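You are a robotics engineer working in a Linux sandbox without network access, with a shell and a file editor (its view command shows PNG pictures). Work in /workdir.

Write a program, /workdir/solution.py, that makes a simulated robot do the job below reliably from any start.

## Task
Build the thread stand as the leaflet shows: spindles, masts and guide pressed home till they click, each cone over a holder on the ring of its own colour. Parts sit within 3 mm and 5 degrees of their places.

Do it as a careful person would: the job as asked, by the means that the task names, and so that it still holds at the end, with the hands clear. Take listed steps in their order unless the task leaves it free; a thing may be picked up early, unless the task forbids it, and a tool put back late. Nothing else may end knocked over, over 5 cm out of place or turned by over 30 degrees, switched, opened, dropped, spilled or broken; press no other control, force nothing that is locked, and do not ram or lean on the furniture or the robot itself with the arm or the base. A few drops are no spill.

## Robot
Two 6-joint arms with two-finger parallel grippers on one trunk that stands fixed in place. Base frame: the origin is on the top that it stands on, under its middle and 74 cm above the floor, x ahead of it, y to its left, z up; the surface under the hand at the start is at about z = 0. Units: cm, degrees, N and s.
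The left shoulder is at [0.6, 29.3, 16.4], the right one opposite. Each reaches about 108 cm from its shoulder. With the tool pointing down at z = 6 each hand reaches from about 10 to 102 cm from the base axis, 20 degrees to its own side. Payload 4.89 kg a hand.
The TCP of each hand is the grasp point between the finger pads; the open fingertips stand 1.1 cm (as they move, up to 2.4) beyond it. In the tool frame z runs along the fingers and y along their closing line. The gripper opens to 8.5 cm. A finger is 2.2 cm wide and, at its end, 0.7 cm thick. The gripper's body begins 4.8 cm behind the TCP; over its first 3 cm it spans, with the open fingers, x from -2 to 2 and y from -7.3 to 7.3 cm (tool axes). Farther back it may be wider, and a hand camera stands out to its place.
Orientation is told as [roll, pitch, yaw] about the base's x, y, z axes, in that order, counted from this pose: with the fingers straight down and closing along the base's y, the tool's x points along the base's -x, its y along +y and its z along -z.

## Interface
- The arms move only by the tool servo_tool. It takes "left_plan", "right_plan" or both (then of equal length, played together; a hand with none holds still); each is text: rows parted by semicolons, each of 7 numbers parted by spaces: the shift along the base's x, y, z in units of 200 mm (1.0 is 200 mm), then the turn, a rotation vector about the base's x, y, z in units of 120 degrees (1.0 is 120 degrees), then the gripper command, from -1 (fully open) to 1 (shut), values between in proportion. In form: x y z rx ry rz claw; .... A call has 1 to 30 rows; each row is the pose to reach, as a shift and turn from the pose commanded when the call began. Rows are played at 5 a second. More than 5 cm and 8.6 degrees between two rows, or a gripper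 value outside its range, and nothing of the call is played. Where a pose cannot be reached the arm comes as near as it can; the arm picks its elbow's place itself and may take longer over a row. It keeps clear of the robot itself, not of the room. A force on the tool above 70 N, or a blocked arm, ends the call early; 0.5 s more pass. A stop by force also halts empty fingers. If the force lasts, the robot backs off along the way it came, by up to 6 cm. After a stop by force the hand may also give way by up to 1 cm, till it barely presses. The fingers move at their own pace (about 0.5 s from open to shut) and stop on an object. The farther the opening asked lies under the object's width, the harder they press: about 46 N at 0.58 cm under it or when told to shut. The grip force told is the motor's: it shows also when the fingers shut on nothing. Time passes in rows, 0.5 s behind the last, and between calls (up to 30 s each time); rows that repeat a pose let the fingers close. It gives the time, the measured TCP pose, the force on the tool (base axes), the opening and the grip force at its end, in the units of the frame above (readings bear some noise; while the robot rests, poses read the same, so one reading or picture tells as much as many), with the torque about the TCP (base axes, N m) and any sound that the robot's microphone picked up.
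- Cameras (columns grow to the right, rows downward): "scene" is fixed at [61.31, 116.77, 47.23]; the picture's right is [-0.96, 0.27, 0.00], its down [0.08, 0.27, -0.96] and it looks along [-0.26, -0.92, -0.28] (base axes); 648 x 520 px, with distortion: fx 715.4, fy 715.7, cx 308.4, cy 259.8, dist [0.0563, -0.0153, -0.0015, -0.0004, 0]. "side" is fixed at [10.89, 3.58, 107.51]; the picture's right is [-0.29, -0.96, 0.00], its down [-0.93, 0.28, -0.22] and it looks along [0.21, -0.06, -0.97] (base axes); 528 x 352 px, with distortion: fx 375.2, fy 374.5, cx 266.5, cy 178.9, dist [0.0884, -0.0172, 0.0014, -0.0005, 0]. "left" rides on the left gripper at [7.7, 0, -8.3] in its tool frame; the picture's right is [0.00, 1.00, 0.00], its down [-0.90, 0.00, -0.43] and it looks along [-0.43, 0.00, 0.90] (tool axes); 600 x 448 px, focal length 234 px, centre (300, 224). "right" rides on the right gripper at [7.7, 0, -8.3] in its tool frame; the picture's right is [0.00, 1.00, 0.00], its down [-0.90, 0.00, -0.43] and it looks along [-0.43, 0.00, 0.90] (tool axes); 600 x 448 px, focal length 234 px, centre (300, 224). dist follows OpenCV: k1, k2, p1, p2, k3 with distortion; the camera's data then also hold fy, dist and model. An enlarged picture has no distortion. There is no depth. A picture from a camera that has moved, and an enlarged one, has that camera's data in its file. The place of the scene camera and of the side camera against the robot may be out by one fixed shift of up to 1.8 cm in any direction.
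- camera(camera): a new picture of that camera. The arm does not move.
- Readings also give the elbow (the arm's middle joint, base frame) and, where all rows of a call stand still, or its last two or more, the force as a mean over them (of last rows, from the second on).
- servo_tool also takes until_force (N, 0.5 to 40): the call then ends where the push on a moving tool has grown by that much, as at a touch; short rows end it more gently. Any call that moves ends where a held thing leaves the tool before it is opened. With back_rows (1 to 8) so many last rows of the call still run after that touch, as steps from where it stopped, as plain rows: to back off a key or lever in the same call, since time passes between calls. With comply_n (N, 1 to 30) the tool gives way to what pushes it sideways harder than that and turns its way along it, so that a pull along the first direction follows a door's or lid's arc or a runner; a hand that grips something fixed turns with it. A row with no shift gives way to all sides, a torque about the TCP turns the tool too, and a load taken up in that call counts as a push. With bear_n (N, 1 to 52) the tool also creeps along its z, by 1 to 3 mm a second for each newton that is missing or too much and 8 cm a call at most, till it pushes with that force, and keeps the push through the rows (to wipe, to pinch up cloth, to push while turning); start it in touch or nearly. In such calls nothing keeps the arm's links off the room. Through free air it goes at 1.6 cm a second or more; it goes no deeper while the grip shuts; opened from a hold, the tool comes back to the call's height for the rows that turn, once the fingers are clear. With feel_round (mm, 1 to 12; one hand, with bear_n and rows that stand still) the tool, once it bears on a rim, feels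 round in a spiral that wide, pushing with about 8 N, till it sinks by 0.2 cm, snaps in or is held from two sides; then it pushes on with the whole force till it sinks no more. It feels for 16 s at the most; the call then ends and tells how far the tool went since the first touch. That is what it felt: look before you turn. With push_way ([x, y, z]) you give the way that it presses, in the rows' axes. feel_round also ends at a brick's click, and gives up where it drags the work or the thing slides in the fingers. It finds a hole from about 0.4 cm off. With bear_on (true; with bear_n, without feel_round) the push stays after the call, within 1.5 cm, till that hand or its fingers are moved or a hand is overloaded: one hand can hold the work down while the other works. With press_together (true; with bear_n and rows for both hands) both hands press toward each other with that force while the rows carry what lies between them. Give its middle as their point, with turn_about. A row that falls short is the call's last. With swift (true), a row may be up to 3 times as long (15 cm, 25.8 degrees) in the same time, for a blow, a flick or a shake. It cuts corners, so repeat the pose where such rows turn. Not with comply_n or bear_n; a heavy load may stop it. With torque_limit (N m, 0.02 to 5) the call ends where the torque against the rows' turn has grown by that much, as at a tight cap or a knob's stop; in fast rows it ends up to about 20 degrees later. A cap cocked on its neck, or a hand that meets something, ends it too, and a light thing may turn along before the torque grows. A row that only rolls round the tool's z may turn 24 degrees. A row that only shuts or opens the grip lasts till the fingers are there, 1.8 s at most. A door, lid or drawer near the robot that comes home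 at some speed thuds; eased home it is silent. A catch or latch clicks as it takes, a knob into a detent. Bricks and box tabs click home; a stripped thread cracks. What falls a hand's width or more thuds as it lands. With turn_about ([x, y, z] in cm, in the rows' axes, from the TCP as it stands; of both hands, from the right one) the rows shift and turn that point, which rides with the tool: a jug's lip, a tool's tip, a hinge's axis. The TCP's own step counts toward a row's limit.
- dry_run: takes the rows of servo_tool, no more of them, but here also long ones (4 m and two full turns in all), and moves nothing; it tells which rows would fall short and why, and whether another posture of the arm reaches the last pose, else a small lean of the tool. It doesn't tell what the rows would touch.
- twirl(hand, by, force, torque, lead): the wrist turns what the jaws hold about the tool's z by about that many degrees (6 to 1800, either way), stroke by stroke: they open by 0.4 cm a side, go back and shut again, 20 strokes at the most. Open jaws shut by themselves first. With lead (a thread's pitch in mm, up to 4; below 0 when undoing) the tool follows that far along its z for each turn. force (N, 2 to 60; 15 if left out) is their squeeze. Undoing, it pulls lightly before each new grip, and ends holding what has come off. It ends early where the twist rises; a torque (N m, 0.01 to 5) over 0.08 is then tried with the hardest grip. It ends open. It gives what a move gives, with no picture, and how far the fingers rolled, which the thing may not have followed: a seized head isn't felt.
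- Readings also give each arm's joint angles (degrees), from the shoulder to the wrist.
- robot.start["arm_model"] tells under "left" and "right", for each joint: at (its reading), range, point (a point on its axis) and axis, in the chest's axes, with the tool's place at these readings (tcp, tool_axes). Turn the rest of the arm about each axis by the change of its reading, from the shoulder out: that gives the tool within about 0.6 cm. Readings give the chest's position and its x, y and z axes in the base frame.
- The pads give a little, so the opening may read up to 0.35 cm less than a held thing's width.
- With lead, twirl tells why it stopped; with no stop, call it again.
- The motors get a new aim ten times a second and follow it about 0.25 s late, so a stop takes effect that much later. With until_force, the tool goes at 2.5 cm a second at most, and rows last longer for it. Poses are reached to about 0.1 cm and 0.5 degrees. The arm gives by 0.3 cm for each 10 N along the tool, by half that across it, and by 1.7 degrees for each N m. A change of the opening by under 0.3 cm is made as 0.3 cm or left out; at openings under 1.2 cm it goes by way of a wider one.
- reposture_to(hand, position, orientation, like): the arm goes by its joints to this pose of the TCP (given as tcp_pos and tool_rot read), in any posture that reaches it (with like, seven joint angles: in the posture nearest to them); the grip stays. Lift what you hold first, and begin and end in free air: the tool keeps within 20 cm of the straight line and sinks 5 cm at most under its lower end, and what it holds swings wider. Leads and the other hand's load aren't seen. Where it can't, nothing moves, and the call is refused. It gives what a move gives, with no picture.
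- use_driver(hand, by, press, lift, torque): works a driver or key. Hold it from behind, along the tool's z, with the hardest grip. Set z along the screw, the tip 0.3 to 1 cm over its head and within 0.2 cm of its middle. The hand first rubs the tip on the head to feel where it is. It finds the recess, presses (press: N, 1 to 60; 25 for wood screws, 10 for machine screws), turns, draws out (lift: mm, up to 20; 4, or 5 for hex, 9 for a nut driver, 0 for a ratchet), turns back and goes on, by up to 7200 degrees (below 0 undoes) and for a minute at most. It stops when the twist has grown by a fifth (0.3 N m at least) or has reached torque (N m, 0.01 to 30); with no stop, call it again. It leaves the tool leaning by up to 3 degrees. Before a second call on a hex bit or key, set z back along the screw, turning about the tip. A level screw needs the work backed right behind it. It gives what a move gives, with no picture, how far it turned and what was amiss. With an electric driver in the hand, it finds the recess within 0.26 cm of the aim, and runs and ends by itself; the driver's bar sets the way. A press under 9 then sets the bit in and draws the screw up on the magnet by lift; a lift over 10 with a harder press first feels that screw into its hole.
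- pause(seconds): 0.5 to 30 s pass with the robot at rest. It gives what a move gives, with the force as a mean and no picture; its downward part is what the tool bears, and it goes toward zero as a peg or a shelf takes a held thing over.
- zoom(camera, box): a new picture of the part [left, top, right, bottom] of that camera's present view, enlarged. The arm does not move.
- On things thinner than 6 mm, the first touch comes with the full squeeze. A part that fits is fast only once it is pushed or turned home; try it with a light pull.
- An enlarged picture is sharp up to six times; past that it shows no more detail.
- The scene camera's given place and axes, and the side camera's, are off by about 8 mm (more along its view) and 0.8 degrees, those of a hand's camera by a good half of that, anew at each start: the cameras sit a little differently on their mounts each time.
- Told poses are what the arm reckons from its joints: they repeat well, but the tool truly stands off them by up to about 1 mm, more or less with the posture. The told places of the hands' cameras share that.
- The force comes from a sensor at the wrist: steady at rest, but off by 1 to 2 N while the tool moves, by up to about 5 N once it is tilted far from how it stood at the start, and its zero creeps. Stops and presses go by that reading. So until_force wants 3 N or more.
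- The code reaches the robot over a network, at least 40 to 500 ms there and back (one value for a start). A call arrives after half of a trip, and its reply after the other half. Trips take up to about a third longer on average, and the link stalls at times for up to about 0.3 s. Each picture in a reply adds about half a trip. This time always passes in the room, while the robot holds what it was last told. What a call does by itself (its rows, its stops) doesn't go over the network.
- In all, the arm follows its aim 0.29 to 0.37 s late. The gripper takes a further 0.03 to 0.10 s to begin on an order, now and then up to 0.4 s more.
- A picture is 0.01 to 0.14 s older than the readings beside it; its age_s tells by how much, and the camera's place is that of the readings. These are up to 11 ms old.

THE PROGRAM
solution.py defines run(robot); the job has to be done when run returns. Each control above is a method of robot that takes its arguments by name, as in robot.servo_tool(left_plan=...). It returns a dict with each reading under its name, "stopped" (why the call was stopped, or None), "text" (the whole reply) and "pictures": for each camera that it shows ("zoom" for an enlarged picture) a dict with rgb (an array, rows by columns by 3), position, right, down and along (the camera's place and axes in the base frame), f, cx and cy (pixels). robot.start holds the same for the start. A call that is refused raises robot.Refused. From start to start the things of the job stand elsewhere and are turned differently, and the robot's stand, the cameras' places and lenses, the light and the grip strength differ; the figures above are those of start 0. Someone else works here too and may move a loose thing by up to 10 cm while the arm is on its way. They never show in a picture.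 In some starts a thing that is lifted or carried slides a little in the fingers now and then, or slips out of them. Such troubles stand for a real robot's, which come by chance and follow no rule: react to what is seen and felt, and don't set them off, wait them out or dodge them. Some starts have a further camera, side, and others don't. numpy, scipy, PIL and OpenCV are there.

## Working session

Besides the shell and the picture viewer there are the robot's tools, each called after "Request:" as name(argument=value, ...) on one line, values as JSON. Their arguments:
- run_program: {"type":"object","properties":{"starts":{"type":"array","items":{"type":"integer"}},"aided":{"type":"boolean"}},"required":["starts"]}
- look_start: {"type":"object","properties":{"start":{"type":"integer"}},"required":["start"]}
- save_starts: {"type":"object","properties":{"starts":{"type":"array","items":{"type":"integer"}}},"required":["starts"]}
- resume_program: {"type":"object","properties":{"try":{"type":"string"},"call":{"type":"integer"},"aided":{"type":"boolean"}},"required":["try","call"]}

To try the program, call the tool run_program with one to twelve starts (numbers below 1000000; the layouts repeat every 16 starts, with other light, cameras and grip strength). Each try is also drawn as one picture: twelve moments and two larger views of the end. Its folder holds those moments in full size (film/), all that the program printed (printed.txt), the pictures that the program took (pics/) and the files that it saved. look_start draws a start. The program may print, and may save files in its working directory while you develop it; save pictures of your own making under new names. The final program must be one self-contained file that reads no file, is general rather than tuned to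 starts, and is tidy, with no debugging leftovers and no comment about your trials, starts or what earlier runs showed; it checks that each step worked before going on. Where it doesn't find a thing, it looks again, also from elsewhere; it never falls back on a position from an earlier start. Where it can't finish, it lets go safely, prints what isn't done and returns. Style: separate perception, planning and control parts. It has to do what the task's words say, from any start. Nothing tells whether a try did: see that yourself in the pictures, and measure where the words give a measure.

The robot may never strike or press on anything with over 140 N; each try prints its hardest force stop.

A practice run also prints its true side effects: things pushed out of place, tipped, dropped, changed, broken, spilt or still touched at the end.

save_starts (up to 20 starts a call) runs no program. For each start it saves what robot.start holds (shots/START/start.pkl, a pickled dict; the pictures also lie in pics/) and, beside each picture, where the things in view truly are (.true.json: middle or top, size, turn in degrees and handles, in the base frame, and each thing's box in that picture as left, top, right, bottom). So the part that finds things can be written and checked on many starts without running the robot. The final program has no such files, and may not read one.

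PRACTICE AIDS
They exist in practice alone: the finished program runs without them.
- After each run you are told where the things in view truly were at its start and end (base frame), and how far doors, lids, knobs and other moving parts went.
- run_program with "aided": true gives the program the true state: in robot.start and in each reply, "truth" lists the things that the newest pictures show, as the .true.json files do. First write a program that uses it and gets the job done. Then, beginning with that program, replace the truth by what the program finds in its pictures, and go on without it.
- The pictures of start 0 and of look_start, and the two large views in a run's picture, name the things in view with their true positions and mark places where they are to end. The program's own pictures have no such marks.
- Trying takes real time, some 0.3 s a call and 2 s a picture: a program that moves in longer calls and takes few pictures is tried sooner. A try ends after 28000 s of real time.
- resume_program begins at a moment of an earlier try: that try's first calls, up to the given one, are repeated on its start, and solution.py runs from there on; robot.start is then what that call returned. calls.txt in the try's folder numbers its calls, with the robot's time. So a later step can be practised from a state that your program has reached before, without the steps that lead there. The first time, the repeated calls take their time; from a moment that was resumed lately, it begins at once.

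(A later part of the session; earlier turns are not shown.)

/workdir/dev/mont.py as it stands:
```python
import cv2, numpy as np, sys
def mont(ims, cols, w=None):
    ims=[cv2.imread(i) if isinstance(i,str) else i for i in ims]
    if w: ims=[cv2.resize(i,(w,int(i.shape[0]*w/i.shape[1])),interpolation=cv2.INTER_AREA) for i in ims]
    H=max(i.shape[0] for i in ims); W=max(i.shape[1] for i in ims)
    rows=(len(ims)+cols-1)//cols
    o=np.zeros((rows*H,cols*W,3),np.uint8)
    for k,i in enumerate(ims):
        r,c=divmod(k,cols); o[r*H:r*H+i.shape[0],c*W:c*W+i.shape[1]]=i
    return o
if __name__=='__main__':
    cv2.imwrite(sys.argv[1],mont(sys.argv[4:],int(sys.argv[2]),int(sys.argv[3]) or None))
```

```bash
cd /workdir && cat src/f_job.py; cat dev/debug_tail.py dev/mk.sh dev/ev.py
```

```text
# =============================================================================
# The job
# =============================================================================

RECOGNISED, CONFIRMED = 0.6, 0.45   # edge support for a thing that is new, and for one that is expected
IN_FINGERS = np.array([0.6, 0.15, 0.6, 4.0, 8.0, 4.0])
ATTEMPTS = 8


class Scout:
    """Finds and measures things, and keeps the bench up to date."""

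    def __init__(self, rig):
        self.rig, self.bench = rig, rig.bench

    def tour(self):
        """Brings one hand after the other to its lookouts, and yields it at each."""
        for poses in zip(*(lookouts(hand.arm) for hand in self.rig.hands)):
            for hand, pose in zip(self.rig.hands, poses):
                if self.rig.travel(hand, [pose]) or self.rig.park(self.rig.other(hand)) and self.rig.travel(hand, [pose]):
                    yield hand

    def find_base(self):
        for hand in chain(self.rig.hands, self.tour()):
            for spot in spots(self.rig.look(hand, None, NO_BALLS), BASE, BASE.standing)[:3]:
                view = self.rig.look_at(hand, spot[None], 13.0, NO_BALLS)
                pose, support = recognise(BASE, BASE.standing, view, spot)
                if support > RECOGNISED:
                    self.bench.base = pose
                    return
        raise Setback("the base is nowhere to be seen")

    def calibrate_cameras(self):
        """Looks at the bare base from all round: this places cameras and base, and shows the colours."""
        votes = []
        for hand in self.rig.hands:
            self.rig.park(self.rig.other(hand))
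            corners = place(self.bench.base, BASE.shape.corners)
            views = [self.rig.look_at(hand, corners, 0.5, NO_BALLS)
                     for pose in calibration_poses(hand.arm, self.bench.base) if self.rig.travel(hand, [pose])]
            hand.mount, self.bench.base, good = calibrate(views, self.bench.base)
            if good < 2:
                raise Setback(f"the {hand.name} camera has had no good look at the base")
            votes += [ring_colours(view, self.bench.base) for view in views]
        colours = max(votes, key=votes.count)
        if set(colours) != set(COLOUR_HUES):
            raise Setback("the colours of the rings cannot be told apart")
        self.bench.lay_out_seats(colours)

    def examine(self, hand, spot, kind, cue, colour):
        """Enlarges a spot and notes the part that it turns out to be, if any."""
        extent = norm(kind.shape.corners - cue.height * UP, axis=1).max()
        view = self.rig.look_at(hand, spot[None], extent + cue.slack + 0.5, self.bench.part_balls())
        pose, support = recognise(kind, cue, view, spot)
        if support > RECOGNISED:
            part = Part(kind, pose, colour, cue.in_cup)
            if gap(part.balls, self.bench.part_balls()) > -1.0 and -0.8 < part.corners[:, 2].min() < 3.0:
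                self.bench.loose.append(part)
                return True
        return False

    def scan(self, hand, box=None):
        """Seeks the missing parts in what a hand sees from where it is."""
        view = self.rig.look(hand, box, NO_BALLS)
        robot = view.blockers
        for kind, colour in self.bench.missing():
            cue, misses = kind.standing, 0
            for spot in spots(view, kind, cue, colour):
                spot = view.at_height(spot, cue.height + cue.floor)
                view.blockers = np.vstack([robot, self.bench.balls()])
                if view.sees(spot[None]) and room_gaps(self.bench.rack, np.append(spot, 0)[None]) > 0:
                    misses += not self.examine(hand, spot, kind, cue, colour)
                if misses > 2 or (kind, colour) not in self.bench.missing():
                    break
            self.bench.locate_rack()

    def survey(self):
        for hand in self.tour():
            self.scan(hand)
            if not self.bench.missing():
                return

    def confirm(self, hand, part, earlier=()):
        """Measures a loose part anew from close by, and forgets it if it has gone."""
        view = self.rig.look_at(hand, part.corners, 1.5, self.bench.part_balls(but=part))
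        pose, support = fit(part.in_cup or part.kind.shape, [*earlier, view], part.pose, RESTING, reach=0.6)
        if support < CONFIRMED:
            self.bench.loose.remove(part)
            raise Setback("it is no longer where it was seen")
        part.pose = pose
        return view

    def measure_stand(self, hand):
        shape = self.bench.stand_shape()
        hidden_by = np.vstack([self.bench.loose_balls(), place_balls(hand.pose, hand.load)])
        view = self.rig.look_at(hand, place(self.bench.base, shape.corners), 0.0, hidden_by)
        pose, support = fit(shape, [view], levelled(self.bench.base), FLAT)
        if support < CONFIRMED:
            raise Setback("the stand is no longer where it was seen")
        self.bench.base = pose

    def side_view(self, hand, part):
        """The watching hand's view of a part at the stand, placed by how it sees the stand."""
        shape = self.bench.stand_shape()
        points = np.vstack([place(self.bench.base, shape.corners), part.corners])
        view = self.rig.look_at(self.rig.other(hand), points, 0.0, self.bench.loose_balls())
        seen, support = fit(shape, [view], self.bench.base, SIDE_VIEW_SCATTER)
        view.pose = self.bench.base @ inv(seen) @ view.pose
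        view.blockers = np.vstack([view.blockers, self.bench.part_balls()])
        return [view] if support > CONFIRMED else []

    def measure_held(self, hand):
        """Measures how the part lies in the fingers, from the front and from the side."""
        part = Part(hand.held.kind, hand.pose @ hand.held.pose)
        views = self.side_view(hand, part) + [self.rig.look_at(hand, part.corners, 1.0, self.bench.part_balls())]
        pose, support = fit(part.kind.shape, views, part.pose, IN_FINGERS, frame=hand.pose)
        if support < 0.3:
            raise Setback("it cannot be made out in the fingers")
        hand.held.pose = inv(hand.pose) @ pose

    def sees_seated(self, hand, seat):
        part = self.bench.seated(seat)
        views = self.side_view(hand, part) + [self.rig.look_at(hand, part.corners, 1.0, self.bench.part_balls())]
        pose, support = fit(part.kind.shape, views, part.pose, RESTING)
        return (support > CONFIRMED and norm(place(pose, part.kind.middle) - part.middle) < 0.3
                and angle_between(pose[:3, 2], UP) < 5)


class Builder:
    """Takes the parts and sets them on the stand."""

    def __init__(self, robot):
        self.rig = Rig(robot)
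        self.bench = self.rig.bench
        self.scout = Scout(self.rig)
        self.failed_grasps = []

    def choose(self, seat):
        """The part for a seat, with the hand and the tool pose that take it best."""
        options = [(*best_grasp(self.rig.space(hand, part), hand.pose, part, self.bench.seated(seat),
                                self.failed_grasps), hand, part)
                   for part in self.bench.loose if seat.takes(part) for hand in self.rig.hands]
        if not options:
            raise Setback("it is nowhere to be seen")
        _, tool, hand, part = min(options, key=lambda option: option[0])
        if tool is None:
            raise Setback("neither hand can get at it")
        return part, hand, tool

    def pick(self, seat):
        if not any(seat.takes(part) for part in self.bench.loose):
            self.scout.survey()
            self.park_both()
        part, hand, tool = self.choose(seat)
        self.rig.park(self.rig.other(hand))
        hand.set_opening(part.kind.gape)
        grip = inv(plumbed(part)) @ tool
        if not self.rig.travel(hand, [stand_off(part, tool)]):
            raise Setback("the way to it is blocked")
        first = self.scout.confirm(hand, part)
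        tool = plumbed(part) @ grip
        self.failed_grasps.append(tool)
        hand.go_straight(shifted(stand_off(part, tool), 1.5 * tool[:3, 2]))
        if hand.feel_toward(tool, 6) and not is_near(hand.pose, tool, 0.5, 3):
            raise Setback("the fingers met something on the way down")
        self.scout.confirm(hand, part, [first])
        hand.grip(part)
        self.failed_grasps.pop()
        self.bench.loose.remove(part)
        hand.go_straight(shifted(hand.pose, LIFT * UP))
        return hand

    def line_up(self, hand, seat):
        """Brings the held part over its seat; gives the tool pose that seats it."""
        for _ in range(3):
            options = seatings(self.rig.space(hand), self.bench.seated(seat), hand.held.pose)
            if not self.rig.travel(hand, [over_seat(seat.kind, tool) for _, tool in options]):
                raise Setback("the way to its seat is blocked")
            self.scout.measure_stand(hand)
            self.scout.measure_held(hand)
            tool = nearest_seating(self.bench.seated(seat), hand.pose, hand.held.pose)
            if is_near(hand.pose, over_seat(seat.kind, tool), 1.0, 6.0):
                return tool
        raise Setback("it keeps shifting in the fingers")

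    def lower(self, hand, seat, tool):
        """Lets the part down into or over its seat till it rests there."""
        hand.go_straight(over_seat(seat.kind, tool, 0.9))
        hand.go_straight(over_seat(seat.kind, tool, 0.4))
        weight = hand.force
        for force in (5, 10, 10, 12):
            hand.feel_toward(shifted(hand.pose, (tool[2, 3] - 0.3 - hand.pose[2, 3]) * UP), force, 0.25)
            height = hand.pose[2, 3] - tool[2, 3]
            if height < 0.45:
                return
            if force > 5 and height > seat.kind.mouth - seat.kind.home - 0.4:
                hand.feel_for_hole()
            else:
                hand.give_way(hand.force - weight)
        raise Setback("it does not go onto its seat")

    def press_in_grip(self, hand, clicks):
        for force in (12, 22, 32):
            if self.rig.link.clicks > clicks or not hand.feel_toward(shifted(hand.pose, -(0.5 + force / 25) * UP), force, 0.13):
                return

    def press_from_above(self, hand, seat, clicks):
        """Presses a part that stands in its seat with the shut fingertips."""
        hand.set_opening(0.0)
        under_tips = make_pose((seat.kind.length + fingertip(0.0)) * UP, TOOL_DOWN)
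        options = seatings(self.rig.space(hand), self.bench.seated(seat), under_tips)
        if not self.rig.travel(hand, [shifted(tool, 1.5 * UP) for _, tool in options]):
            raise Setback("the way to its top is blocked")
        if not hand.feel_toward(shifted(hand.pose, -2.2 * UP), 5):
            raise Setback("it is not standing in its seat")
        for force in (25, 38, 52):
            if self.rig.link.clicks == clicks:
                hand.bear_down(force)
        hand.go_straight(shifted(hand.pose, 3.0 * UP))

    def set_down(self, hand, seat):
        tool = self.line_up(hand, seat)
        clicks = self.rig.link.clicks
        self.lower(hand, seat, tool)
        if seat.kind.clicks:
            self.press_in_grip(hand, clicks)
        hand.release()
        hand.go_straight(stand_off(self.bench.seated(seat), hand.pose))
        if not seat.kind.clicks and not self.scout.sees_seated(hand, seat):
            print("NOT SEEN SEATED")
        seat.filled = True
        if seat.kind.clicks and self.rig.link.clicks == clicks:
            self.press_from_above(hand, seat, clicks)

    def back_off(self, hand):
        if hand.pose[2, 3] < 28:
            hand.follow(straight(hand.pose, shifted(hand.pose, 4 * UP), 1.5))

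    def fill(self, seat):
        for _ in range(ATTEMPTS):
            try:
                hand = next((hand for hand in self.rig.hands if hand.held), None) or self.pick(seat)
                return self.set_down(hand, seat)
            except Setback as setback:
                print(f"{seat}: {setback}")
                for hand in self.rig.hands:
                    self.back_off(hand)
        raise Setback(f"the {seat} could not be set")

    def park_both(self):
        for hand in self.rig.hands + self.rig.hands[:1]:
            self.rig.park(hand)

    def build(self):
        self.park_both()
        self.scout.find_base()
        self.scout.calibrate_cameras()
        self.scout.survey()
        for kind in LEAFLET_ORDER:
            self.park_both()
            for seat in self.bench.seats:
                if seat.kind is kind:
                    self.fill(seat)
        self.park_both()


def run(robot):
    builder = Builder(robot)
    try:
        builder.build()
        print("The thread stand is built.")
    except Setback as setback:
        print(f"Stopped: {setback}.")


# ---------------- development wrapper ----------------
import pickle as _pk, time as _tm, traceback as _tb, sys as _sys
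np.set_printoptions(suppress=True, linewidth=200, precision=2)
_EV = []; _N = [0]; _TRUTH = [None]; _T = [0.]
_NAMES = {'spindle':'spindle','cone holder':'cone holder','cone':'thread cone','thick mast':'thick mast','thin mast':'thin mast','guide':'thread guide','base':'thread stand base'}
_KINDS = {id(k.shape): k for k in (BASE,) + LEAFLET_ORDER}
_KINDS.update({id(k.standing.in_cup): k for k in LEAFLET_ORDER if k.standing.in_cup})
_call0 = Link.call
def _call(self, control, **a):
    r = _call0(self, control, **a); _N[0] += 1
    if 'truth' in r: _TRUTH[0] = r['truth']
    _T[0] = r.get('t', _T[0])
    _EV.append(('call', _N[0], control, a, {k: v for k, v in r.items() if k not in ('pictures', 'text', 'arm_model')}))
    if control == 'servo_tool':
        s = 'left' if 'left_plan' in a else 'right'
        ex = {k[:60]: str(v)[:110] for k, v in r.items() if k not in self.robot.start and 'joints allow' not in k and 'mean' not in k and k != 'truth' and 'as much as was asked' not in str(v)}
        if ex or len(a) > 1:
            print('    #%d' % _N[0], s, {k: v for k, v in a.items() if 'plan' not in k}, 'stop' if r['stopped'] else '', r[s + '_tcp_pos'], 'F', r[s + '_force'], 'op', r[s + '_opening'], ex or '')
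    elif 'heard' in r: print('    #%d heard' % _N[0], r['heard'])
    return r
Link.call = _call
_view0 = View.__init__
def _view(self, *a, **k):
    _view0(self, *a, **k); self.n = _N[0]
View.__init__ = _view
def _vs(v): return dict(n=v.n, told=v.told, pose=v.pose.copy(), focal=v.focal, centre=v.centre, blockers=v.blockers.astype(np.float32))
def _err(kind, pose):
    if pose is None: return ''
    m = place(pose, kind.middle if kind is not BASE else 1.8 * UP); o = '%s tilt %.1f' % (m, angle_between(pose[:3, 2], UP))
    c = [t for t in _TRUTH[0] or [] if t['name'] == _NAMES[kind.name]]
    if c:
        t = min(c, key=lambda t: norm(t['centre'] - m)); o += ' ERR %s true tilt %d' % (m - t['centre'], t['tilt'])
        if not kind.is_round: o += ' dyaw %.1f' % ((np.degrees(np.arctan2(pose[1, 0], pose[0, 0])) - t['yaw'] + 45) % 90 - 45)
    return o
_fit0 = fit
def fit(shape, views, guess, doubt, *a, **k):
    r = _fit0(shape, views, guess, doubt, *a, **k); who = _sys._getframe(1).f_code.co_name
    if who not in ('recognise', '<listcomp>', '<genexpr>', 'calibrate'):
        kind = _KINDS.get(id(shape), BASE)
        _EV.append(('fit', who, kind.name, [_vs(v) for v in views], guess, doubt, a, k, r, _TRUTH[0], [s.filled for s in _B[0].bench.seats]))
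        print('  #%d %s %s sup %.2f moved %s' % (_N[0], who, kind.name, r[1], twist_between(guess, r[0], guess[:3, 3])), _err(kind, r[0]))
    return r
_rec0 = recognise
def recognise(kind, cue, view, spot, *a, **k):
    r = _rec0(kind, cue, view, spot, *a, **k)
    _EV.append(('rec', kind.name, int(cue is not kind.standing), _vs(view), spot, r, _TRUTH[0]))
    print('  #%d recognise %s/%d at %s sup %.2f' % (_N[0], kind.name, int(cue is not kind.standing), spot, r[1]), _err(BASE if kind.name == 'base' else kind, r[0]) if r[1] > .4 else '')
    return r
_spots0 = spots
def spots(view, kind, cue, colour=None):
    r = _spots0(view, kind, cue, colour); _EV.append(('spots', kind.name, int(cue is not kind.standing), colour, _vs(view), r, _TRUTH[0])); return r
_cal0 = calibrate
def calibrate(views, base):
    r = _cal0(views, base); _EV.append(('cal', [_vs(v) for v in views], base, r))
    print('  calibrate', len(views), r[2], r[0][:3, 3], turn_vector(r[0][:3, :3]), _err(BASE, r[1])); return r
_fill0 = Builder.fill
def _fill(self, seat, *a):
    print('== %s  (#%d t=%.0f real=%.0f)' % (getattr(seat, 'name', seat), _N[0], _T[0], _tm.time() - _T0[0])); return _fill0(self, seat, *a)
Builder.fill = _fill
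_B = [None]; _T0 = [0]; _binit = Builder.__init__
def _bi(self, robot): _B[0] = self; _binit(self, robot)
Builder.__init__ = _bi
_grip0 = Hand.grip
def _grip(self, part):
    _grip0(self, part); print('  #%d grip' % _N[0], self.name, 'op', self.opening, 'posture', self.arm.posture(self.pose), 'in hand', place(self.held.pose, part.kind.grip * UP), self.held.pose[:3, 2])
Hand.grip = _grip
_run0 = run
def run(robot):
    _T0[0] = _tm.time()
    global print
    import builtins as _b; _f = open('log.txt', 'w')
    def print(*a, **k):
        _b.print(*a, file=_f, flush=True)
        if isinstance(a[0], str) and not a[0].startswith((' ', '==')): _b.print(*[str(x)[:150] for x in a])
    try: _run0(robot)
    except Exception: print(' ' + _tb.format_exc()); print('CRASH', _tb.format_exc()[-150:])
    print('END calls', _N[0], 't', _T[0], 'real %.0f' % (_tm.time() - _T0[0]))
    _pk.dump(_EV, open('ev.pkl', 'wb'))
#!/bin/bash
cd /workdir; cat src/[a-f]_*.py > solution.py
for f in "$@"; do cat dev/$f >> solution.py; done
python3 -c "import ast;ast.parse(open('solution.py').read())" && wc -l solution.py
import pickle,time,sys,json,glob,os
exec(''.join(open(f).read() for f in sorted(glob.glob('/workdir/src/[a-f]_*.py'))))
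from mont import mont
np.set_printoptions(suppress=True,linewidth=200,precision=2)
KN={k.name:k for k in (BASE,)+LEAFLET_ORDER}
NAMES = {'spindle':'spindle','cone holder':'cone holder','cone':'thread cone','thick mast':'thick mast','thin mast':'thin mast','guide':'thread guide','base':'thread stand base'}
class Run:
    def __init__(s,n,st='*'):
        s.dir=glob.glob('/workdir/runs/%03d_start%s'%(int(n),st))[0]; s.ev=pickle.load(open(s.dir+'/ev.pkl','rb'))
        fs=sorted((f for f in glob.glob(s.dir+'/pics/*.png') if '/000_' not in f),key=lambda f:int(f.split('/')[-1].split('_')[0]))
        s.files=dict(zip([e[1] for e in s.ev if e[0]=='call' and e[2] in('camera','zoom')],fs))
    def view(s,d):
        rgb=cv2.imread(s.files[d['n']])[:,:,::-1]
        T=d['told']; v=View(dict(rgb=rgb,right=T[:3,0],down=T[:3,1],along=T[:3,2],position=T[:3,3],f=d['focal'],cx=d['centre'][0]+.5,cy=d['centre'][1]+.5),np.eye(4))
        v.pose=d['pose'].copy(); v.blockers=d['blockers'].astype(float); v.n=d['n']; return v
    def of(s,tag): return [e for e in s.ev if e[0]==tag]
def draw(view,shape,pose,txt='',col=(0,255,0)):
    im=view.rgb[:,:,::-1].copy()
    if pose is not None:
        P,U,_,_=view.outline(shape,pose)[:4]
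        for u,ok in zip(U,view.sees(P)): 
            if abs(u).max()<3000: cv2.circle(im,(int(u[0]*8),int(u[1]*8)),6,col if ok else (0,0,255),-1,cv2.LINE_AA,3)
    cv2.putText(im,txt,(5,25),0,.8,(0,255,255),2); return im
```

```bash
cd /workdir && ls runs/ && wc -l runs/008_*/log.txt && grep -n -v "recognise" runs/008_start0/log.txt | cut -c1-260 | sed -n 1,130p
```

```text
002_start0
003_start0
004_start12
005_start14
006_start0
007_start11
007_start4
007_start6
007_start7
008_start0
008_start1
008_start2
008_start3
008_start4
008_start5
008_start6
008_start7
   141 runs/008_start0/log.txt
   409 runs/008_start1/log.txt
   433 runs/008_start2/log.txt
    75 runs/008_start3/log.txt
   220 runs/008_start4/log.txt
   224 runs/008_start5/log.txt
   281 runs/008_start6/log.txt
   221 runs/008_start7/log.txt
  2004 total
2:  calibrate 4 4 [-0.19 -0.44  0.17] [-0.25 -0.1   0.22] [26.45 -4.47  1.8 ] tilt 0.1 ERR [-0.05 -0.07 -0.  ] true tilt 0 dyaw 0.5
3:  calibrate 4 4 [-0.21  0.01  0.03] [0.25 0.14 0.37] [26.47 -4.46  1.82] tilt 0.1 ERR [-0.03 -0.06  0.02] true tilt 0 dyaw 0.6
32:== spindle on the green ring  (#77 t=92 real=131)
33:  #81 confirm spindle sup 0.74 moved [ 0.22  0.06  0.3   0.82 -3.22  0.32] [ 34.56 -24.62   5.07] tilt 3.2 ERR [ 0.06 -0.02  0.17] true tilt 0
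34:    #83 right {'until_force': 6}  [34.54, -24.64, 8.09] F [0.2, 0.3, -0.2] op 3.24 
35:  #84 confirm spindle sup 0.65 moved [ 0.04  0.   -0.16 -0.17  0.18  1.9 ] [ 34.62 -24.61   4.91] tilt 2.9 ERR [ 0.12 -0.01  0.01] true tilt 0
36:  #85 grip right op 0.82 posture [ 7.54 30.58  8.12  0.01  0.2   4.16] in hand [-0.05 -0.01  2.51] [ 0.05  0.   -1.  ]
37:  #90 measure_stand base sup 0.98 moved [-0.01  0.01  0.02 -0.02 -0.01 -0.04] [26.46 -4.45  1.82] tilt 0.0 ERR [-0.04 -0.05  0.02] true tilt 0 dyaw 0.5
38:  #91 side_view base sup 0.97 moved [ 0.04 -0.04  0.08 -0.03  0.02  0.01] [26.5 -4.5  1.9] tilt 0.0 ERR [ 0.  -0.1  0.1] true tilt 0 dyaw 0.5
39:  #92 measure_held spindle sup 0.57 moved [-0.36  0.02 -0.05 -0.31  3.    0.65] [23.79  1.79  9.71] tilt 3.0 ERR [-0.01 -0.01  0.01] true tilt 3
40:    #95 right {'until_force': 5} stop [23.95, 1.81, 8.83] F [0.7, 0.5, 1.2] op 0.82 
41:    #96 right {'until_force': 12} stop [23.9, 1.81, 8.73] F [-0.1, 1.2, -2.5] op 0.82 {'heard': 'snap'}
42:== spindle on the red ring  (#98 t=124 real=179)
43:  #103 confirm spindle sup 0.69 moved [ 0.12 -0.05  0.38 -1.98 -2.8   0.51] [ 34.58 -44.46   5.05] tilt 3.0 ERR [ 0.08 -0.06  0.15] true tilt 0
44:    #105 right {'until_force': 6}  [34.51, -44.45, 8.15] F [0.7, 0.1, 0.2] op 3.24 
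45:  #106 confirm spindle sup 0.49 moved [ 0.02 -0.03 -0.12 -0.01  0.19  2.  ] [ 34.6  -44.5    4.93] tilt 2.9 ERR [ 0.1  -0.1   0.03] true tilt 0
46:  #107 grip right op 0.82 posture [-32.84  25.23   8.16  -0.1   -0.    -1.26] in hand [-0.07  0.02  2.53] [ 0.05 -0.   -1.  ]
47:  #112 measure_stand base sup 0.91 moved [-0.03 -0.    0.   -0.04 -0.03  0.05] [26.43 -4.46  1.8 ] tilt 0.0 ERR [ 0.03 -0.06  0.  ] true tilt 0 dyaw 0.6
48:  #113 side_view base sup 0.85 moved [ 0.08 -0.05  0.08 -0.01  0.02  0.  ] [26.51 -4.51  1.89] tilt 0.0 ERR [ 0.11 -0.11  0.09] true tilt 0 dyaw 0.6
49:  #114 measure_held spindle sup 0.55 moved [-0.37 -0.06 -0.   -0.06  2.8  -0.33] [20.   -7.18  9.74] tilt 2.8 ERR [ 0.   -0.08  0.04] true tilt 3
50:    #117 right {'until_force': 5} stop [20.22, -7.06, 8.78] F [0.0, 0.5, -2.9] op 0.82 {'heard': 'snap'}
51:== spindle on the yellow ring  (#119 t=155 real=223)
52:  #123 confirm spindle sup 0.65 moved [ 0.18 -0.01  0.34 -0.11 -3.12 -1.6 ] [ 34.58 -31.25   5.04] tilt 3.0 ERR [ 0.08 -0.05  0.14] true tilt 0
53:    #125 right {'until_force': 6}  [34.56, -31.24, 8.09] F [-0.1, 0.0, 0.8] op 3.24 
54:  #126 confirm spindle sup 0.70 moved [ 0.03 -0.01 -0.07  0.14 -0.05 -3.67] [ 34.61 -31.25   4.97] tilt 3.0 ERR [ 0.11 -0.05  0.07] true tilt 0
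55:  #127 grip right op 0.82 posture [-5.4  27.42  8.11  0.   -0.   -1.6 ] in hand [-0.01 -0.01  2.44] [ 0.05 -0.   -1.  ]
56:  #132 measure_stand base sup 0.87 moved [ 0.01 -0.02 -0.01 -0.03 -0.01  0.08] [26.44 -4.47  1.79] tilt 0.0 ERR [-0.06 -0.07 -0.01] true tilt 0 dyaw -0.4
57:  #133 side_view base sup 0.86 moved [ 0.07 -0.07  0.08 -0.03  0.    0.05] [26.51 -4.54  1.87] tilt 0.1 ERR [ 0.01 -0.14  0.07] true tilt 0 dyaw -0.3
58:  #134 measure_held spindle sup 0.58 moved [-0.34 -0.06 -0.1  -0.28  3.13  0.06] [ 28.92 -10.85   9.64] tilt 3.1 ERR [ 0.02 -0.05 -0.06] true tilt 3
59:    #137 right {'until_force': 5} stop [29.16, -10.71, 8.84] F [-0.2, 0.0, 0.4] op 0.82 
60:    #138 right {'until_force': 12} stop [29.13, -10.7, 8.71] F [0.3, 0.0, 0.5] op 0.82 {'heard': 'snap'}
61:== spindle on the blue ring  (#140 t=183 real=264)
62:  #144 confirm spindle sup 0.71 moved [ 0.18 -0.03  0.36 -0.8  -3.47 -2.  ] [ 34.53 -37.84   5.13] tilt 3.2 ERR [ 0.03 -0.04  0.23] true tilt 0
63:    #146 right {'until_force': 6}  [34.51, -37.8, 8.26] F [-0.1, 0.4, 0.0] op 3.24 
64:  #147 confirm spindle sup 0.60 moved [ 0.04 -0.01 -0.14  0.1   0.12 -2.84] [ 34.59 -37.84   4.99] tilt 3.1 ERR [ 0.09 -0.04  0.09] true tilt 0
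65:  #148 grip right op 0.82 posture [-19.23  25.58   8.27   0.09  -0.11   3.33] in hand [-0.05 -0.01  2.58] [ 0.06 -0.   -1.  ]
66:  #153 measure_stand base sup 0.87 moved [ 0.03 -0.01 -0.01 -0.04 -0.01 -0.03] [26.47 -4.49  1.79] tilt 0.0 ERR [ 0.07 -0.09 -0.01] true tilt 0 dyaw -0.4
67:  #154 side_view base sup 0.83 moved [ 0.04 -0.04  0.1  -0.03  0.    0.03] [26.51 -4.52  1.89] tilt 0.1 ERR [ 0.11 -0.12  0.09] true tilt 0 dyaw -0.4
68:  #155 measure_held spindle sup 0.62 moved [-0.35 -0.03 -0.08  0.31  3.2   0.11] [32.65 -1.98  9.63] tilt 3.1 ERR [-0.05 -0.08  0.03] true tilt 3
69:    #158 right {'until_force': 5} stop [32.76, -1.8, 8.99] F [0.2, 0.2, 0.7] op 0.82 
70:    #159 right {'until_force': 12} stop [32.74, -1.81, 8.88] F [0.3, -1.6, -2.0] op 0.82 {'heard': 'snap'}
71:== cone holder on the green ring  (#164 t=217 real=310)
72:  #168 confirm cone holder sup 0.85 moved [-0.06  0.02 -0.04 -0.04 -0.03  2.16] [ 28.66 -33.52   2.6 ] tilt 0.1 ERR [-0.04 -0.02  0.  ] true tilt 0
73:    #170 right {'until_force': 6}  [28.67, -33.48, 4.48] F [0.4, -0.1, -0.2] op 5.66 
74:  #171 confirm cone holder sup 0.78 moved [ 0.01  0.   -0.   -0.02 -0.02  0.74] [ 28.67 -33.52   2.6 ] tilt 0.2 ERR [-0.03 -0.02 -0.  ] true tilt 0
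75:  #172 grip right op 3.24 posture [-13.    20.13   4.49  -0.1    0.01   3.2 ] in hand [-0.   -0.04  2.39] [ 0.  0. -1.]
76:  #177 measure_stand base sup 0.82 moved [-0.01  0.02 -0.02 -0.05  0.   -0.04] [26.46 -4.46  1.78] tilt 0.1 ERR [-0.04 -0.06 -0.02] true tilt 0 dyaw -0.4
77:  #178 side_view base sup 0.82 moved [ 0.05 -0.05  0.12 -0.01  0.    0.06] [26.51 -4.51  1.9 ] tilt 0.1 ERR [ 0.01 -0.11  0.1 ] true tilt 0 dyaw -0.4
78:  #179 measure_held cone holder sup 0.75 moved [ 0.03  0.04 -0.07  0.06  0.16 -0.14] [23.91  1.78 14.43] tilt 0.5 ERR [ 0.01 -0.02 -0.07] true tilt 0
79:    #182 right {'until_force': 5}  [23.83, 1.82, 10.09] F [0.1, -0.2, 0.2] op 3.24 
80:    #183 right {'until_force': 5}  [23.83, 1.8, 6.28] F [-0.1, 0.3, 0.6] op 3.24 
81:    #184 right {'until_force': 5} stop [23.83, 1.79, 6.28] F [0.2, 0.0, 0.1] op 3.24 
82:  #187 side_view base sup 0.78 moved [ 0.04 -0.07  0.11 -0.02  0.02  0.04] [26.51 -4.53  1.89] tilt 0.1 ERR [ 0.01 -0.13  0.09] true tilt 0 dyaw -0.4
83:  #188 sees_seated cone holder sup 0.52 moved [-0.05  0.    0.    0.46  0.72  0.88] [23.83  1.8   4.38] tilt 0.8 ERR [-0.07 -0.   -0.02] true tilt 0
84:== cone holder on the red ring  (#188 t=257 real=363)
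85:  #193 confirm cone holder sup 0.82 moved [-0.02 -0.02 -0.15 -0.01  0.3   0.7 ] [ 27.19 -45.78   2.7 ] tilt 0.6 ERR [-0.01  0.02  0.1 ] true tilt 0
86:    #195 right {'until_force': 6}  [27.19, -45.81, 6.06] F [0.3, 0.8, 0.2] op 5.69 {'right hand out of reach, approached as far as the arm can': "row 6 (row 6: the arm would meet the robot's body; short by 0.5 cm and 0.0 degrees)"}
87:  #196 confirm cone holder sup 0.75 moved [-0.01  0.01 -0.03  0.07  0.   -2.15] [ 27.19 -45.77   2.67] tilt 0.6 ERR [-0.01  0.03  0.07] true tilt 0
88:  #197 grip right op 2.85 posture [-48.7   16.91   6.1    0.14   0.01 -48.5 ] in hand [ 0.03 -0.    3.93] [ 0.01 -0.   -1.  ]
89:  #202 measure_stand base sup 0.84 moved [-0.01 -0.03  0.   -0.03 -0.    0.03] [26.46 -4.5   1.8 ] tilt 0.0 ERR [-0.04 -0.1   0.  ] true tilt 0 dyaw -0.4
90:  #203 side_view base sup 0.82 moved [ 0.05 -0.03  0.09 -0.02  0.03  0.04] [26.51 -4.53  1.89] tilt 0.1 ERR [ 0.01 -0.13  0.09] true tilt 0 dyaw -0.4
91:  #204 measure_held cone holder sup 0.87 moved [-0.01 -0.07 -0.07 -0.12  0.36 -0.91] [20.24 -7.24 14.32] tilt 0.5 ERR [ 0.04 -0.04  0.02] true tilt 1
92:    #207 right {'until_force': 5}  [20.24, -7.02, 11.56] F [0.3, -0.1, -0.3] op 2.85 
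93:    #208 right {'until_force': 5}  [20.25, -6.99, 7.91] F [-0.1, -0.1, 2.1] op 2.85 
94:    #209 right {'until_force': 5} stop [20.24, -7.03, 7.91] F [0.0, 0.1, 0.7] op 2.85 
95:  #212 side_view base sup 0.79 moved [ 0.06 -0.    0.11 -0.03 -0.    0.05] [26.51 -4.5   1.91] tilt 0.1 ERR [ 0.01 -0.1   0.11] true tilt 0 dyaw -0.3
96:  #213 sees_seated cone holder sup 0.29 moved [ 0.05  0.26 -0.02  3.31 -0.79 -3.88] [20.21 -6.95  4.38] tilt 3.4 ERR [ 0.01  0.05 -0.02] true tilt 0
97:NOT SEEN SEATED
98:== cone holder on the yellow ring  (#213 t=296 real=418)
99:  #217 confirm cone holder sup 0.87 moved [-0.08  0.07 -0.27 -0.02 -0.42 -1.99] [  8.37 -21.43   1.86] tilt 0.3 ERR [-0.03 -0.13  0.06] true tilt 0
100:    #219 right {'until_force': 6}  [8.42, -21.34, 3.9] F [0.4, -0.3, 0.2] op 5.69 
101:  #220 confirm cone holder sup 0.80 moved [-0.01  0.01 -0.02 -0.01  0.07  0.75] [  8.36 -21.42   1.84] tilt 0.2 ERR [-0.04 -0.12  0.04] true tilt 0
102:  #221 grip right op 3.16 posture [50.58 23.42  3.92 14.24 -5.08 17.74] in hand [-0.59  0.04  2.51] [ 0.26 -0.01 -0.96]
103:  #226 measure_stand base sup 0.86 moved [-0.02  0.01  0.   -0.03 -0.02  0.  ] [26.44 -4.49  1.8 ] tilt 0.0 ERR [-0.06 -0.09  0.  ] true tilt 0 dyaw -0.4
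104:  #227 side_view base sup 0.77 moved [ 0.07 -0.03  0.09  0.   -0.02  0.08] [26.5  -4.52  1.89] tilt 0.0 ERR [ 0.   -0.12  0.09] true tilt 0 dyaw -0.3
105:  #228 measure_held cone holder sup 0.71 moved [ 0.   -0.05  0.01  0.08 -0.12  0.18] [ 28.93 -10.89  14.42] tilt 0.6 ERR [-0.07 -0.09  0.02] true tilt 0
106:    #231 right {'until_force': 5}  [29.15, -10.76, 10.14] F [0.1, -0.2, 0.2] op 3.16 
107:    #232 right {'until_force': 5}  [29.14, -10.74, 6.53] F [-0.9, -1.0, 3.3] op 3.16 
108:    #233 right {'until_force': 5} stop [29.14, -10.75, 6.53] F [0.6, -0.8, 0.5] op 3.16 
109:  #236 side_view base sup 0.76 moved [ 0.08 -0.02  0.1  -0.01 -0.01  0.05] [26.51 -4.51  1.91] tilt 0.1 ERR [ 0.01 -0.11  0.11] true tilt 0 dyaw -0.3
110:  #237 sees_seated cone holder sup 0.57 moved [-0.   -0.02  0.08 -0.26 -0.19  1.85] [ 29.04 -10.77   4.48] tilt 0.4 ERR [ 0.04 -0.07  0.08] true tilt 0
111:== cone holder on the blue ring  (#237 t=333 real=469)
112:  #242 confirm cone holder sup 0.54 moved [ 0.15  0.01 -0.1  -0.02 -0.12  1.69] [ 19.01 -41.61   2.32] tilt 16.3 ERR [ 0.21 -0.01  0.12] true tilt 16
113:    #244 right {'until_force': 6}  [18.77, -41.67, 4.1] F [0.4, -0.2, -0.2] op 5.66 
114:  #245 confirm cone holder sup 0.54 moved [-0.12  0.01 -0.09  0.43 -0.19  0.33] [ 18.88 -41.61   2.22] tilt 16.5 ERR [ 0.08 -0.01  0.02] true tilt 16
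115:  #246 grip right op 3.24 posture [ -32.82   20.37    4.12   24.86  -14.82 -150.37] in hand [ 1.37 -0.03  1.96] [-0.71  0.   -0.71]
116:    #248 right {}  [18.71, -41.61, 8.55] F [0.0, -0.4, -1.2] op 3.24 {'right hand out of reach, approached as far as the arm can': "row 1 (row 1: the arm would meet the robot's body; short by 0.7 cm and 0.0 degrees)"}
117:cone holder on the blue ring: the right arm fell short of a pose
118:    #249 right {}  [18.73, -41.64, 8.66] F [0.3, -0.9, -1.6] op 3.24 {'right hand out of reach, approached as far as the arm can': "row 1 (row 1: the arm would meet the robot's body; short by 1.2 cm and 0.0 degrees)"}
119:    #250 right {}  [18.73, -41.64, 8.66] F [0.1, -0.9, -1.3] op 3.24 {'right hand out of reach, approached as far as the arm can': "row 1 (row 1: the arm would meet the robot's body; short by 2.8 cm and 0.0 degrees)"}
120:cone holder on the blue ring: the right arm fell short of a pose
121:    #251 right {}  [18.73, -41.64, 8.66] F [0.3, -0.5, -1.4] op 3.24 {'right hand out of reach, approached as far as the arm can': "row 1 (row 1: the arm would meet the robot's body; short by 1.3 cm and 0.0 degrees)"}
122:    #252 right {}  [18.73, -41.64, 8.66] F [0.1, -1.0, -1.3] op 3.24 {'right hand out of reach, approached as far as the arm can': "row 1 (row 1: the arm would meet the robot's body; short by 2.8 cm and 0.0 degrees)"}
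123:cone holder on the blue ring: the right arm fell short of a pose
124:    #253 right {}  [18.73, -41.64, 8.66] F [0.1, -0.9, -1.6] op 3.24 {'right hand out of reach, approached as far as the arm can': "row 1 (row 1: the arm would meet the robot's body; short by 1.3 cm and 0.0 degrees)"}
125:    #254 right {}  [18.73, -41.64, 8.66] F [0.2, -0.8, -1.3] op 3.24 {'right hand out of reach, approached as far as the arm can': "row 1 (row 1: the arm would meet the robot's body; short by 2.8 cm and 0.0 degrees)"}
126:cone holder on the blue ring: the right arm fell short of a pose
127:    #255 right {}  [18.73, -41.64, 8.66] F [0.1, -0.9, -1.1] op 3.24 {'right hand out of reach, approached as far as the arm can': "row 1 (row 1: the arm would meet the robot's body; short by 1.3 cm and 0.0 degrees)"}
128:    #256 right {}  [18.73, -41.64, 8.66] F [0.1, -0.8, -1.2] op 3.24 {'right hand out of reach, approached as far as the arm can': "row 1 (row 1: the arm would meet the robot's body; short by 2.8 cm and 0.0 degrees)"}
129:cone holder on the blue ring: the right arm fell short of a pose
130:    #257 right {}  [18.73, -41.64, 8.66] F [0.3, -0.8, -1.6] op 3.24 {'right hand out of reach, approached as far as the arm can': "row 1 (row 1: the arm would meet the robot's body; short by 1.3 cm and 0.0 degrees)"}
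131:    #258 right {}  [18.73, -41.64, 8.66] F [0.1, -0.8, -1.4] op 3.24 {'right hand out of reach, approached as far as the arm can': "row 1 (row 1: the arm would meet the robot's body; short by 2.8 cm and 0.0 degrees)"}
132:cone holder on the blue ring: the right arm fell short of a pose
133:    #259 right {}  [18.73, -41.64, 8.66] F [0.0, -1.0, -1.3] op 3.24 {'right hand out of reach, approached as far as the arm can': "row 1 (row 1: the arm would meet the robot's body; short by 1.3 cm and 0.0 degrees)"}
134:    #260 right {}  [18.73, -41.64, 8.66] F [0.2, -0.9, -1.2] op 3.24 {'right hand out of reach, approached as far as the arm can': "row 1 (row 1: the arm would meet the robot's body; short by 2.8 cm and 0.0 degrees)"}
135:cone holder on the blue ring: the right arm fell short of a pose
136:    #261 right {}  [18.73, -41.64, 8.66] F [-0.1, -1.0, -1.3] op 3.24 {'right hand out of reach, approached as far as the arm can': "row 1 (row 1: the arm would meet the robot's body; short by 1.3 cm and 0.0 degrees)"}
137:    #262 right {}  [18.73, -41.64, 8.66] F [0.1, -1.0, -1.2] op 3.24 {'right hand out of reach, approached as far as the arm can': "row 1 (row 1: the arm would meet the robot's body; short by 2.8 cm and 0.0 degrees)"}
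138:cone holder on the blue ring: the right arm fell short of a pose
139:    #263 right {}  [18.73, -41.64, 8.66] F [0.3, -0.9, -1.3] op 3.24 {'right hand out of reach, approached as far as the arm can': "row 1 (row 1: the arm would meet the robot's body; short by 1.3 cm and 0.0 degrees)"}
140:Stopped: the cone holder on the blue ring could not be set.
141:END calls 263 t 366.4 real 509
```

```bash
cd /workdir && grep -n -v "recognise" runs/008_start3/log.txt | cut -c1-260 | sed -n 1,130p; cat runs/008_start3/printed.txt | head -30; ls runs/008_start3
```

```text
3:  calibrate 4 4 [-0.1   0.1   0.14] [0.08 0.06 0.  ] [28.42  4.17  1.84] tilt 0.1 ERR [0.02 0.07 0.04] true tilt 0 dyaw -0.6
4:  calibrate 4 4 [ 0.16  0.   -0.36] [-0.19  0.11  0.18] [28.43  4.17  1.81] tilt 0.0 ERR [0.03 0.07 0.01] true tilt 0 dyaw -0.3
26:== spindle on the yellow ring  (#73 t=96 real=124)
27:  #77 confirm spindle sup 0.77 moved [ 0.11  0.08  0.31  1.56 -2.67 -0.7 ] [ 34.59 -14.54   5.06] tilt 2.8 ERR [0.09 0.06 0.16] true tilt 0
28:    #79 right {'until_force': 6}  [34.62, -14.55, 8.21] F [0.5, 0.2, 0.6] op 3.23 
29:  #80 confirm spindle sup 0.66 moved [ 0.03  0.   -0.08  0.02  0.13 -2.11] [ 34.63 -14.53   4.98] tilt 2.7 ERR [0.13 0.07 0.08] true tilt 0
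30:  #81 grip right op 0.82 posture [24.05 37.37  8.22  0.1  -0.    0.15] in hand [0.02 0.02 2.54] [ 0.05 -0.   -1.  ]
31:  #86 measure_stand base sup 0.97 moved [-0.02 -0.02  0.02 -0.01  0.02 -0.28] [28.4   4.14  1.82] tilt 0.0 ERR [0.   0.04 0.02] true tilt 0 dyaw -0.6
32:  #87 side_view base sup 1.00 moved [ 0.01  0.03 -0.03  0.01  0.03  0.19] [28.41  4.18  1.79] tilt 0.1 ERR [ 0.01  0.08 -0.01] true tilt 0 dyaw -0.4
33:  #88 measure_held spindle sup 0.45 moved [-0.33 -0.06 -0.08 -0.94  2.9   0.33] [27.53 10.9   9.6 ] tilt 3.2 ERR [ 0.03  0.1  -0.  ] true tilt 3
34:    #91 right {'until_force': 5} stop [27.74, 10.83, 9.69] F [0.4, -0.3, -0.5] op 0.82 
35:    #93 right {'until_force': 10}  [27.74, 10.85, 8.91] F [-0.2, -1.8, 7.7] op 0.82 
36:    #94 right {'until_force': 12} stop [27.75, 10.87, 8.81] F [0.6, 0.9, -1.6] op 0.82 {'heard': 'snap'}
37:== spindle on the blue ring  (#96 t=132 real=175)
38:  #100 confirm spindle sup 0.79 moved [ 0.14  0.07  0.43  1.14 -2.87  1.4 ] [ 34.61 -21.15   5.11] tilt 2.8 ERR [0.11 0.05 0.21] true tilt 0
39:    #102 right {'until_force': 6}  [34.63, -21.21, 8.19] F [0.1, 0.1, 0.3] op 3.23 
40:  #103 confirm spindle sup 0.73 moved [ 0.03  0.02 -0.12 -0.15  0.08  3.27] [ 34.65 -21.13   4.99] tilt 2.7 ERR [0.15 0.07 0.09] true tilt 0
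41:  #104 grip right op 0.82 posture [13.72 32.7   8.2  -0.1   0.01  6.98] in hand [-0.01  0.06  2.51] [ 0.05 -0.   -1.  ]
42:  #109 measure_stand base sup 0.93 moved [ 0.02  0.01  0.02 -0.01  0.01  0.02] [28.42  4.15  1.82] tilt 0.0 ERR [0.02 0.05 0.02] true tilt 0 dyaw -0.5
43:  #110 side_view base sup 0.91 moved [-0.02  0.02 -0.04  0.01  0.01  0.2 ] [28.4   4.17  1.78] tilt 0.0 ERR [ 0.    0.07 -0.02] true tilt 0 dyaw -0.3
44:  #111 measure_held spindle sup 0.50 moved [-0.3  -0.06 -0.08 -0.41  3.01  0.11] [21.64  3.34  9.65] tilt 3.2 ERR [ 0.04  0.04 -0.05] true tilt 3
45:    #114 right {'until_force': 5} stop [21.73, 3.34, 8.91] F [-0.2, -0.2, 0.9] op 0.82 
46:    #115 right {'until_force': 12} stop [21.74, 3.36, 8.78] F [0.6, 0.2, -0.3] op 0.82 {'heard': 'snap'}
47:== spindle on the green ring  (#117 t=163 real=222)
48:  #121 confirm spindle sup 0.66 moved [ 0.28 -0.01  0.26 -0.64 -3.    1.21] [ 34.65 -34.39   5.06] tilt 2.8 ERR [0.15 0.01 0.16] true tilt 0
49:    #123 right {'until_force': 6}  [34.65, -34.41, 8.13] F [0.3, 0.0, 0.1] op 3.23 
50:  #124 confirm spindle sup 0.43 moved [ 0.04 -0.03 -0.13  0.02  0.13  1.  ] [ 34.7  -34.42   4.93] tilt 2.7 ERR [ 0.2  -0.02  0.03] true tilt 0
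51:spindle on the green ring: it is no longer where it was seen
52:  #129 confirm spindle sup 0.75 moved [ 0.2  -0.01  0.37  0.05 -2.8  -1.64] [ 34.64 -27.81   5.08] tilt 2.6 ERR [ 0.14 -0.01  0.18] true tilt 0
53:    #131 right {'until_force': 6}  [34.59, -27.8, 8.13] F [0.2, -0.1, 0.7] op 3.23 
54:  #132 confirm spindle sup 0.70 moved [ 0.05 -0.   -0.12  0.09 -0.02 -2.95] [ 34.7  -27.8    4.96] tilt 2.7 ERR [ 0.2  -0.    0.06] true tilt 0
55:  #133 grip right op 0.82 posture [ 1.83 29.1   8.14  0.14 -0.28 -7.43] in hand [-0.07  0.02  2.48] [ 0.05 -0.01 -1.  ]
56:  #138 measure_stand base sup 0.87 moved [0.01 0.01 0.03 0.01 0.02 0.01] [28.43  4.16  1.83] tilt 0.0 ERR [0.03 0.06 0.03] true tilt 0 dyaw -0.5
57:  #139 side_view base sup 0.88 moved [-0.03 -0.01 -0.07  0.    0.01  0.22] [28.4   4.15  1.76] tilt 0.0 ERR [-0.    0.05 -0.04] true tilt 0 dyaw -0.3
58:  #140 measure_held spindle sup 0.52 moved [-0.35 -0.09 -0.06 -1.2   2.92 -0.02] [29.05 -2.59  9.65] tilt 3.2 ERR [ 0.05  0.11 -0.05] true tilt 3
59:    #143 right {'until_force': 5} stop [29.25, -2.62, 8.83] F [1.1, -0.2, 1.5] op 0.82 
60:    #144 right {'until_force': 12} stop [29.24, -2.62, 8.72] F [0.9, 1.2, -1.8] op 0.82 {'heard': 'snap'}
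61:== spindle on the red ring  (#146 t=207 real=279)
65:  #158 confirm spindle sup 0.77 moved [ 0.23  0.05  0.31  0.62 -3.1   1.39] [ 34.58 -34.39   5.13] tilt 2.9 ERR [0.08 0.01 0.23] true tilt 0
66:    #160 right {'until_force': 6}  [34.56, -34.41, 8.22] F [0.4, -0.4, 0.4] op 3.23 
67:  #161 confirm spindle sup 0.75 moved [ 0.03  0.01 -0.12 -0.17  0.14  3.33] [ 34.63 -34.38   5.01] tilt 2.8 ERR [0.13 0.02 0.11] true tilt 0
68:  #162 grip right op 0.82 posture [-12.01  26.24   8.23  -0.27  -0.1   24.91] in hand [-0.03  0.04  2.52] [ 0.04 -0.   -1.  ]
69:  #167 measure_stand base sup 0.89 moved [-0.03 -0.02  0.01 -0.    0.03 -0.09] [28.4   4.14  1.81] tilt 0.0 ERR [0.   0.04 0.01] true tilt 0 dyaw -0.6
70:  #168 side_view base sup 0.87 moved [-0.02  0.01 -0.05  0.    0.    0.21] [28.38  4.15  1.77] tilt 0.0 ERR [-0.02  0.05 -0.03] true tilt 0 dyaw -0.4
71:  #169 measure_held spindle sup 0.13 moved [-0.36 -0.29  0.69 -3.06 -3.02 -0.91] [34.67  4.83 10.44] tilt 4.4 ERR [-0.23  0.13  4.84] true tilt 5
72:spindle on the red ring: it cannot be made out in the fingers
73:    #170 right {} stop [35.31, 4.83, 13.26] F [0.6, -0.5, -0.4] op 0.0 {'stopped in row 1 (right hand)': 'the held thing left the tool; the commanded pose is now the measured one'}
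74:Stopped: the part has slipped from the fingers.
75:END calls 170 t 241.0 real 322
spindle on the green ring: it is no longer where it was seen
spindle on the red ring: it cannot be made out in the fingers
Stopped: the part has slipped from the fingers.
END calls 170 t 241.0 real 322
calls.txt
ev.pkl
film
film.png
log.txt
pics
printed.txt
solution.py
```

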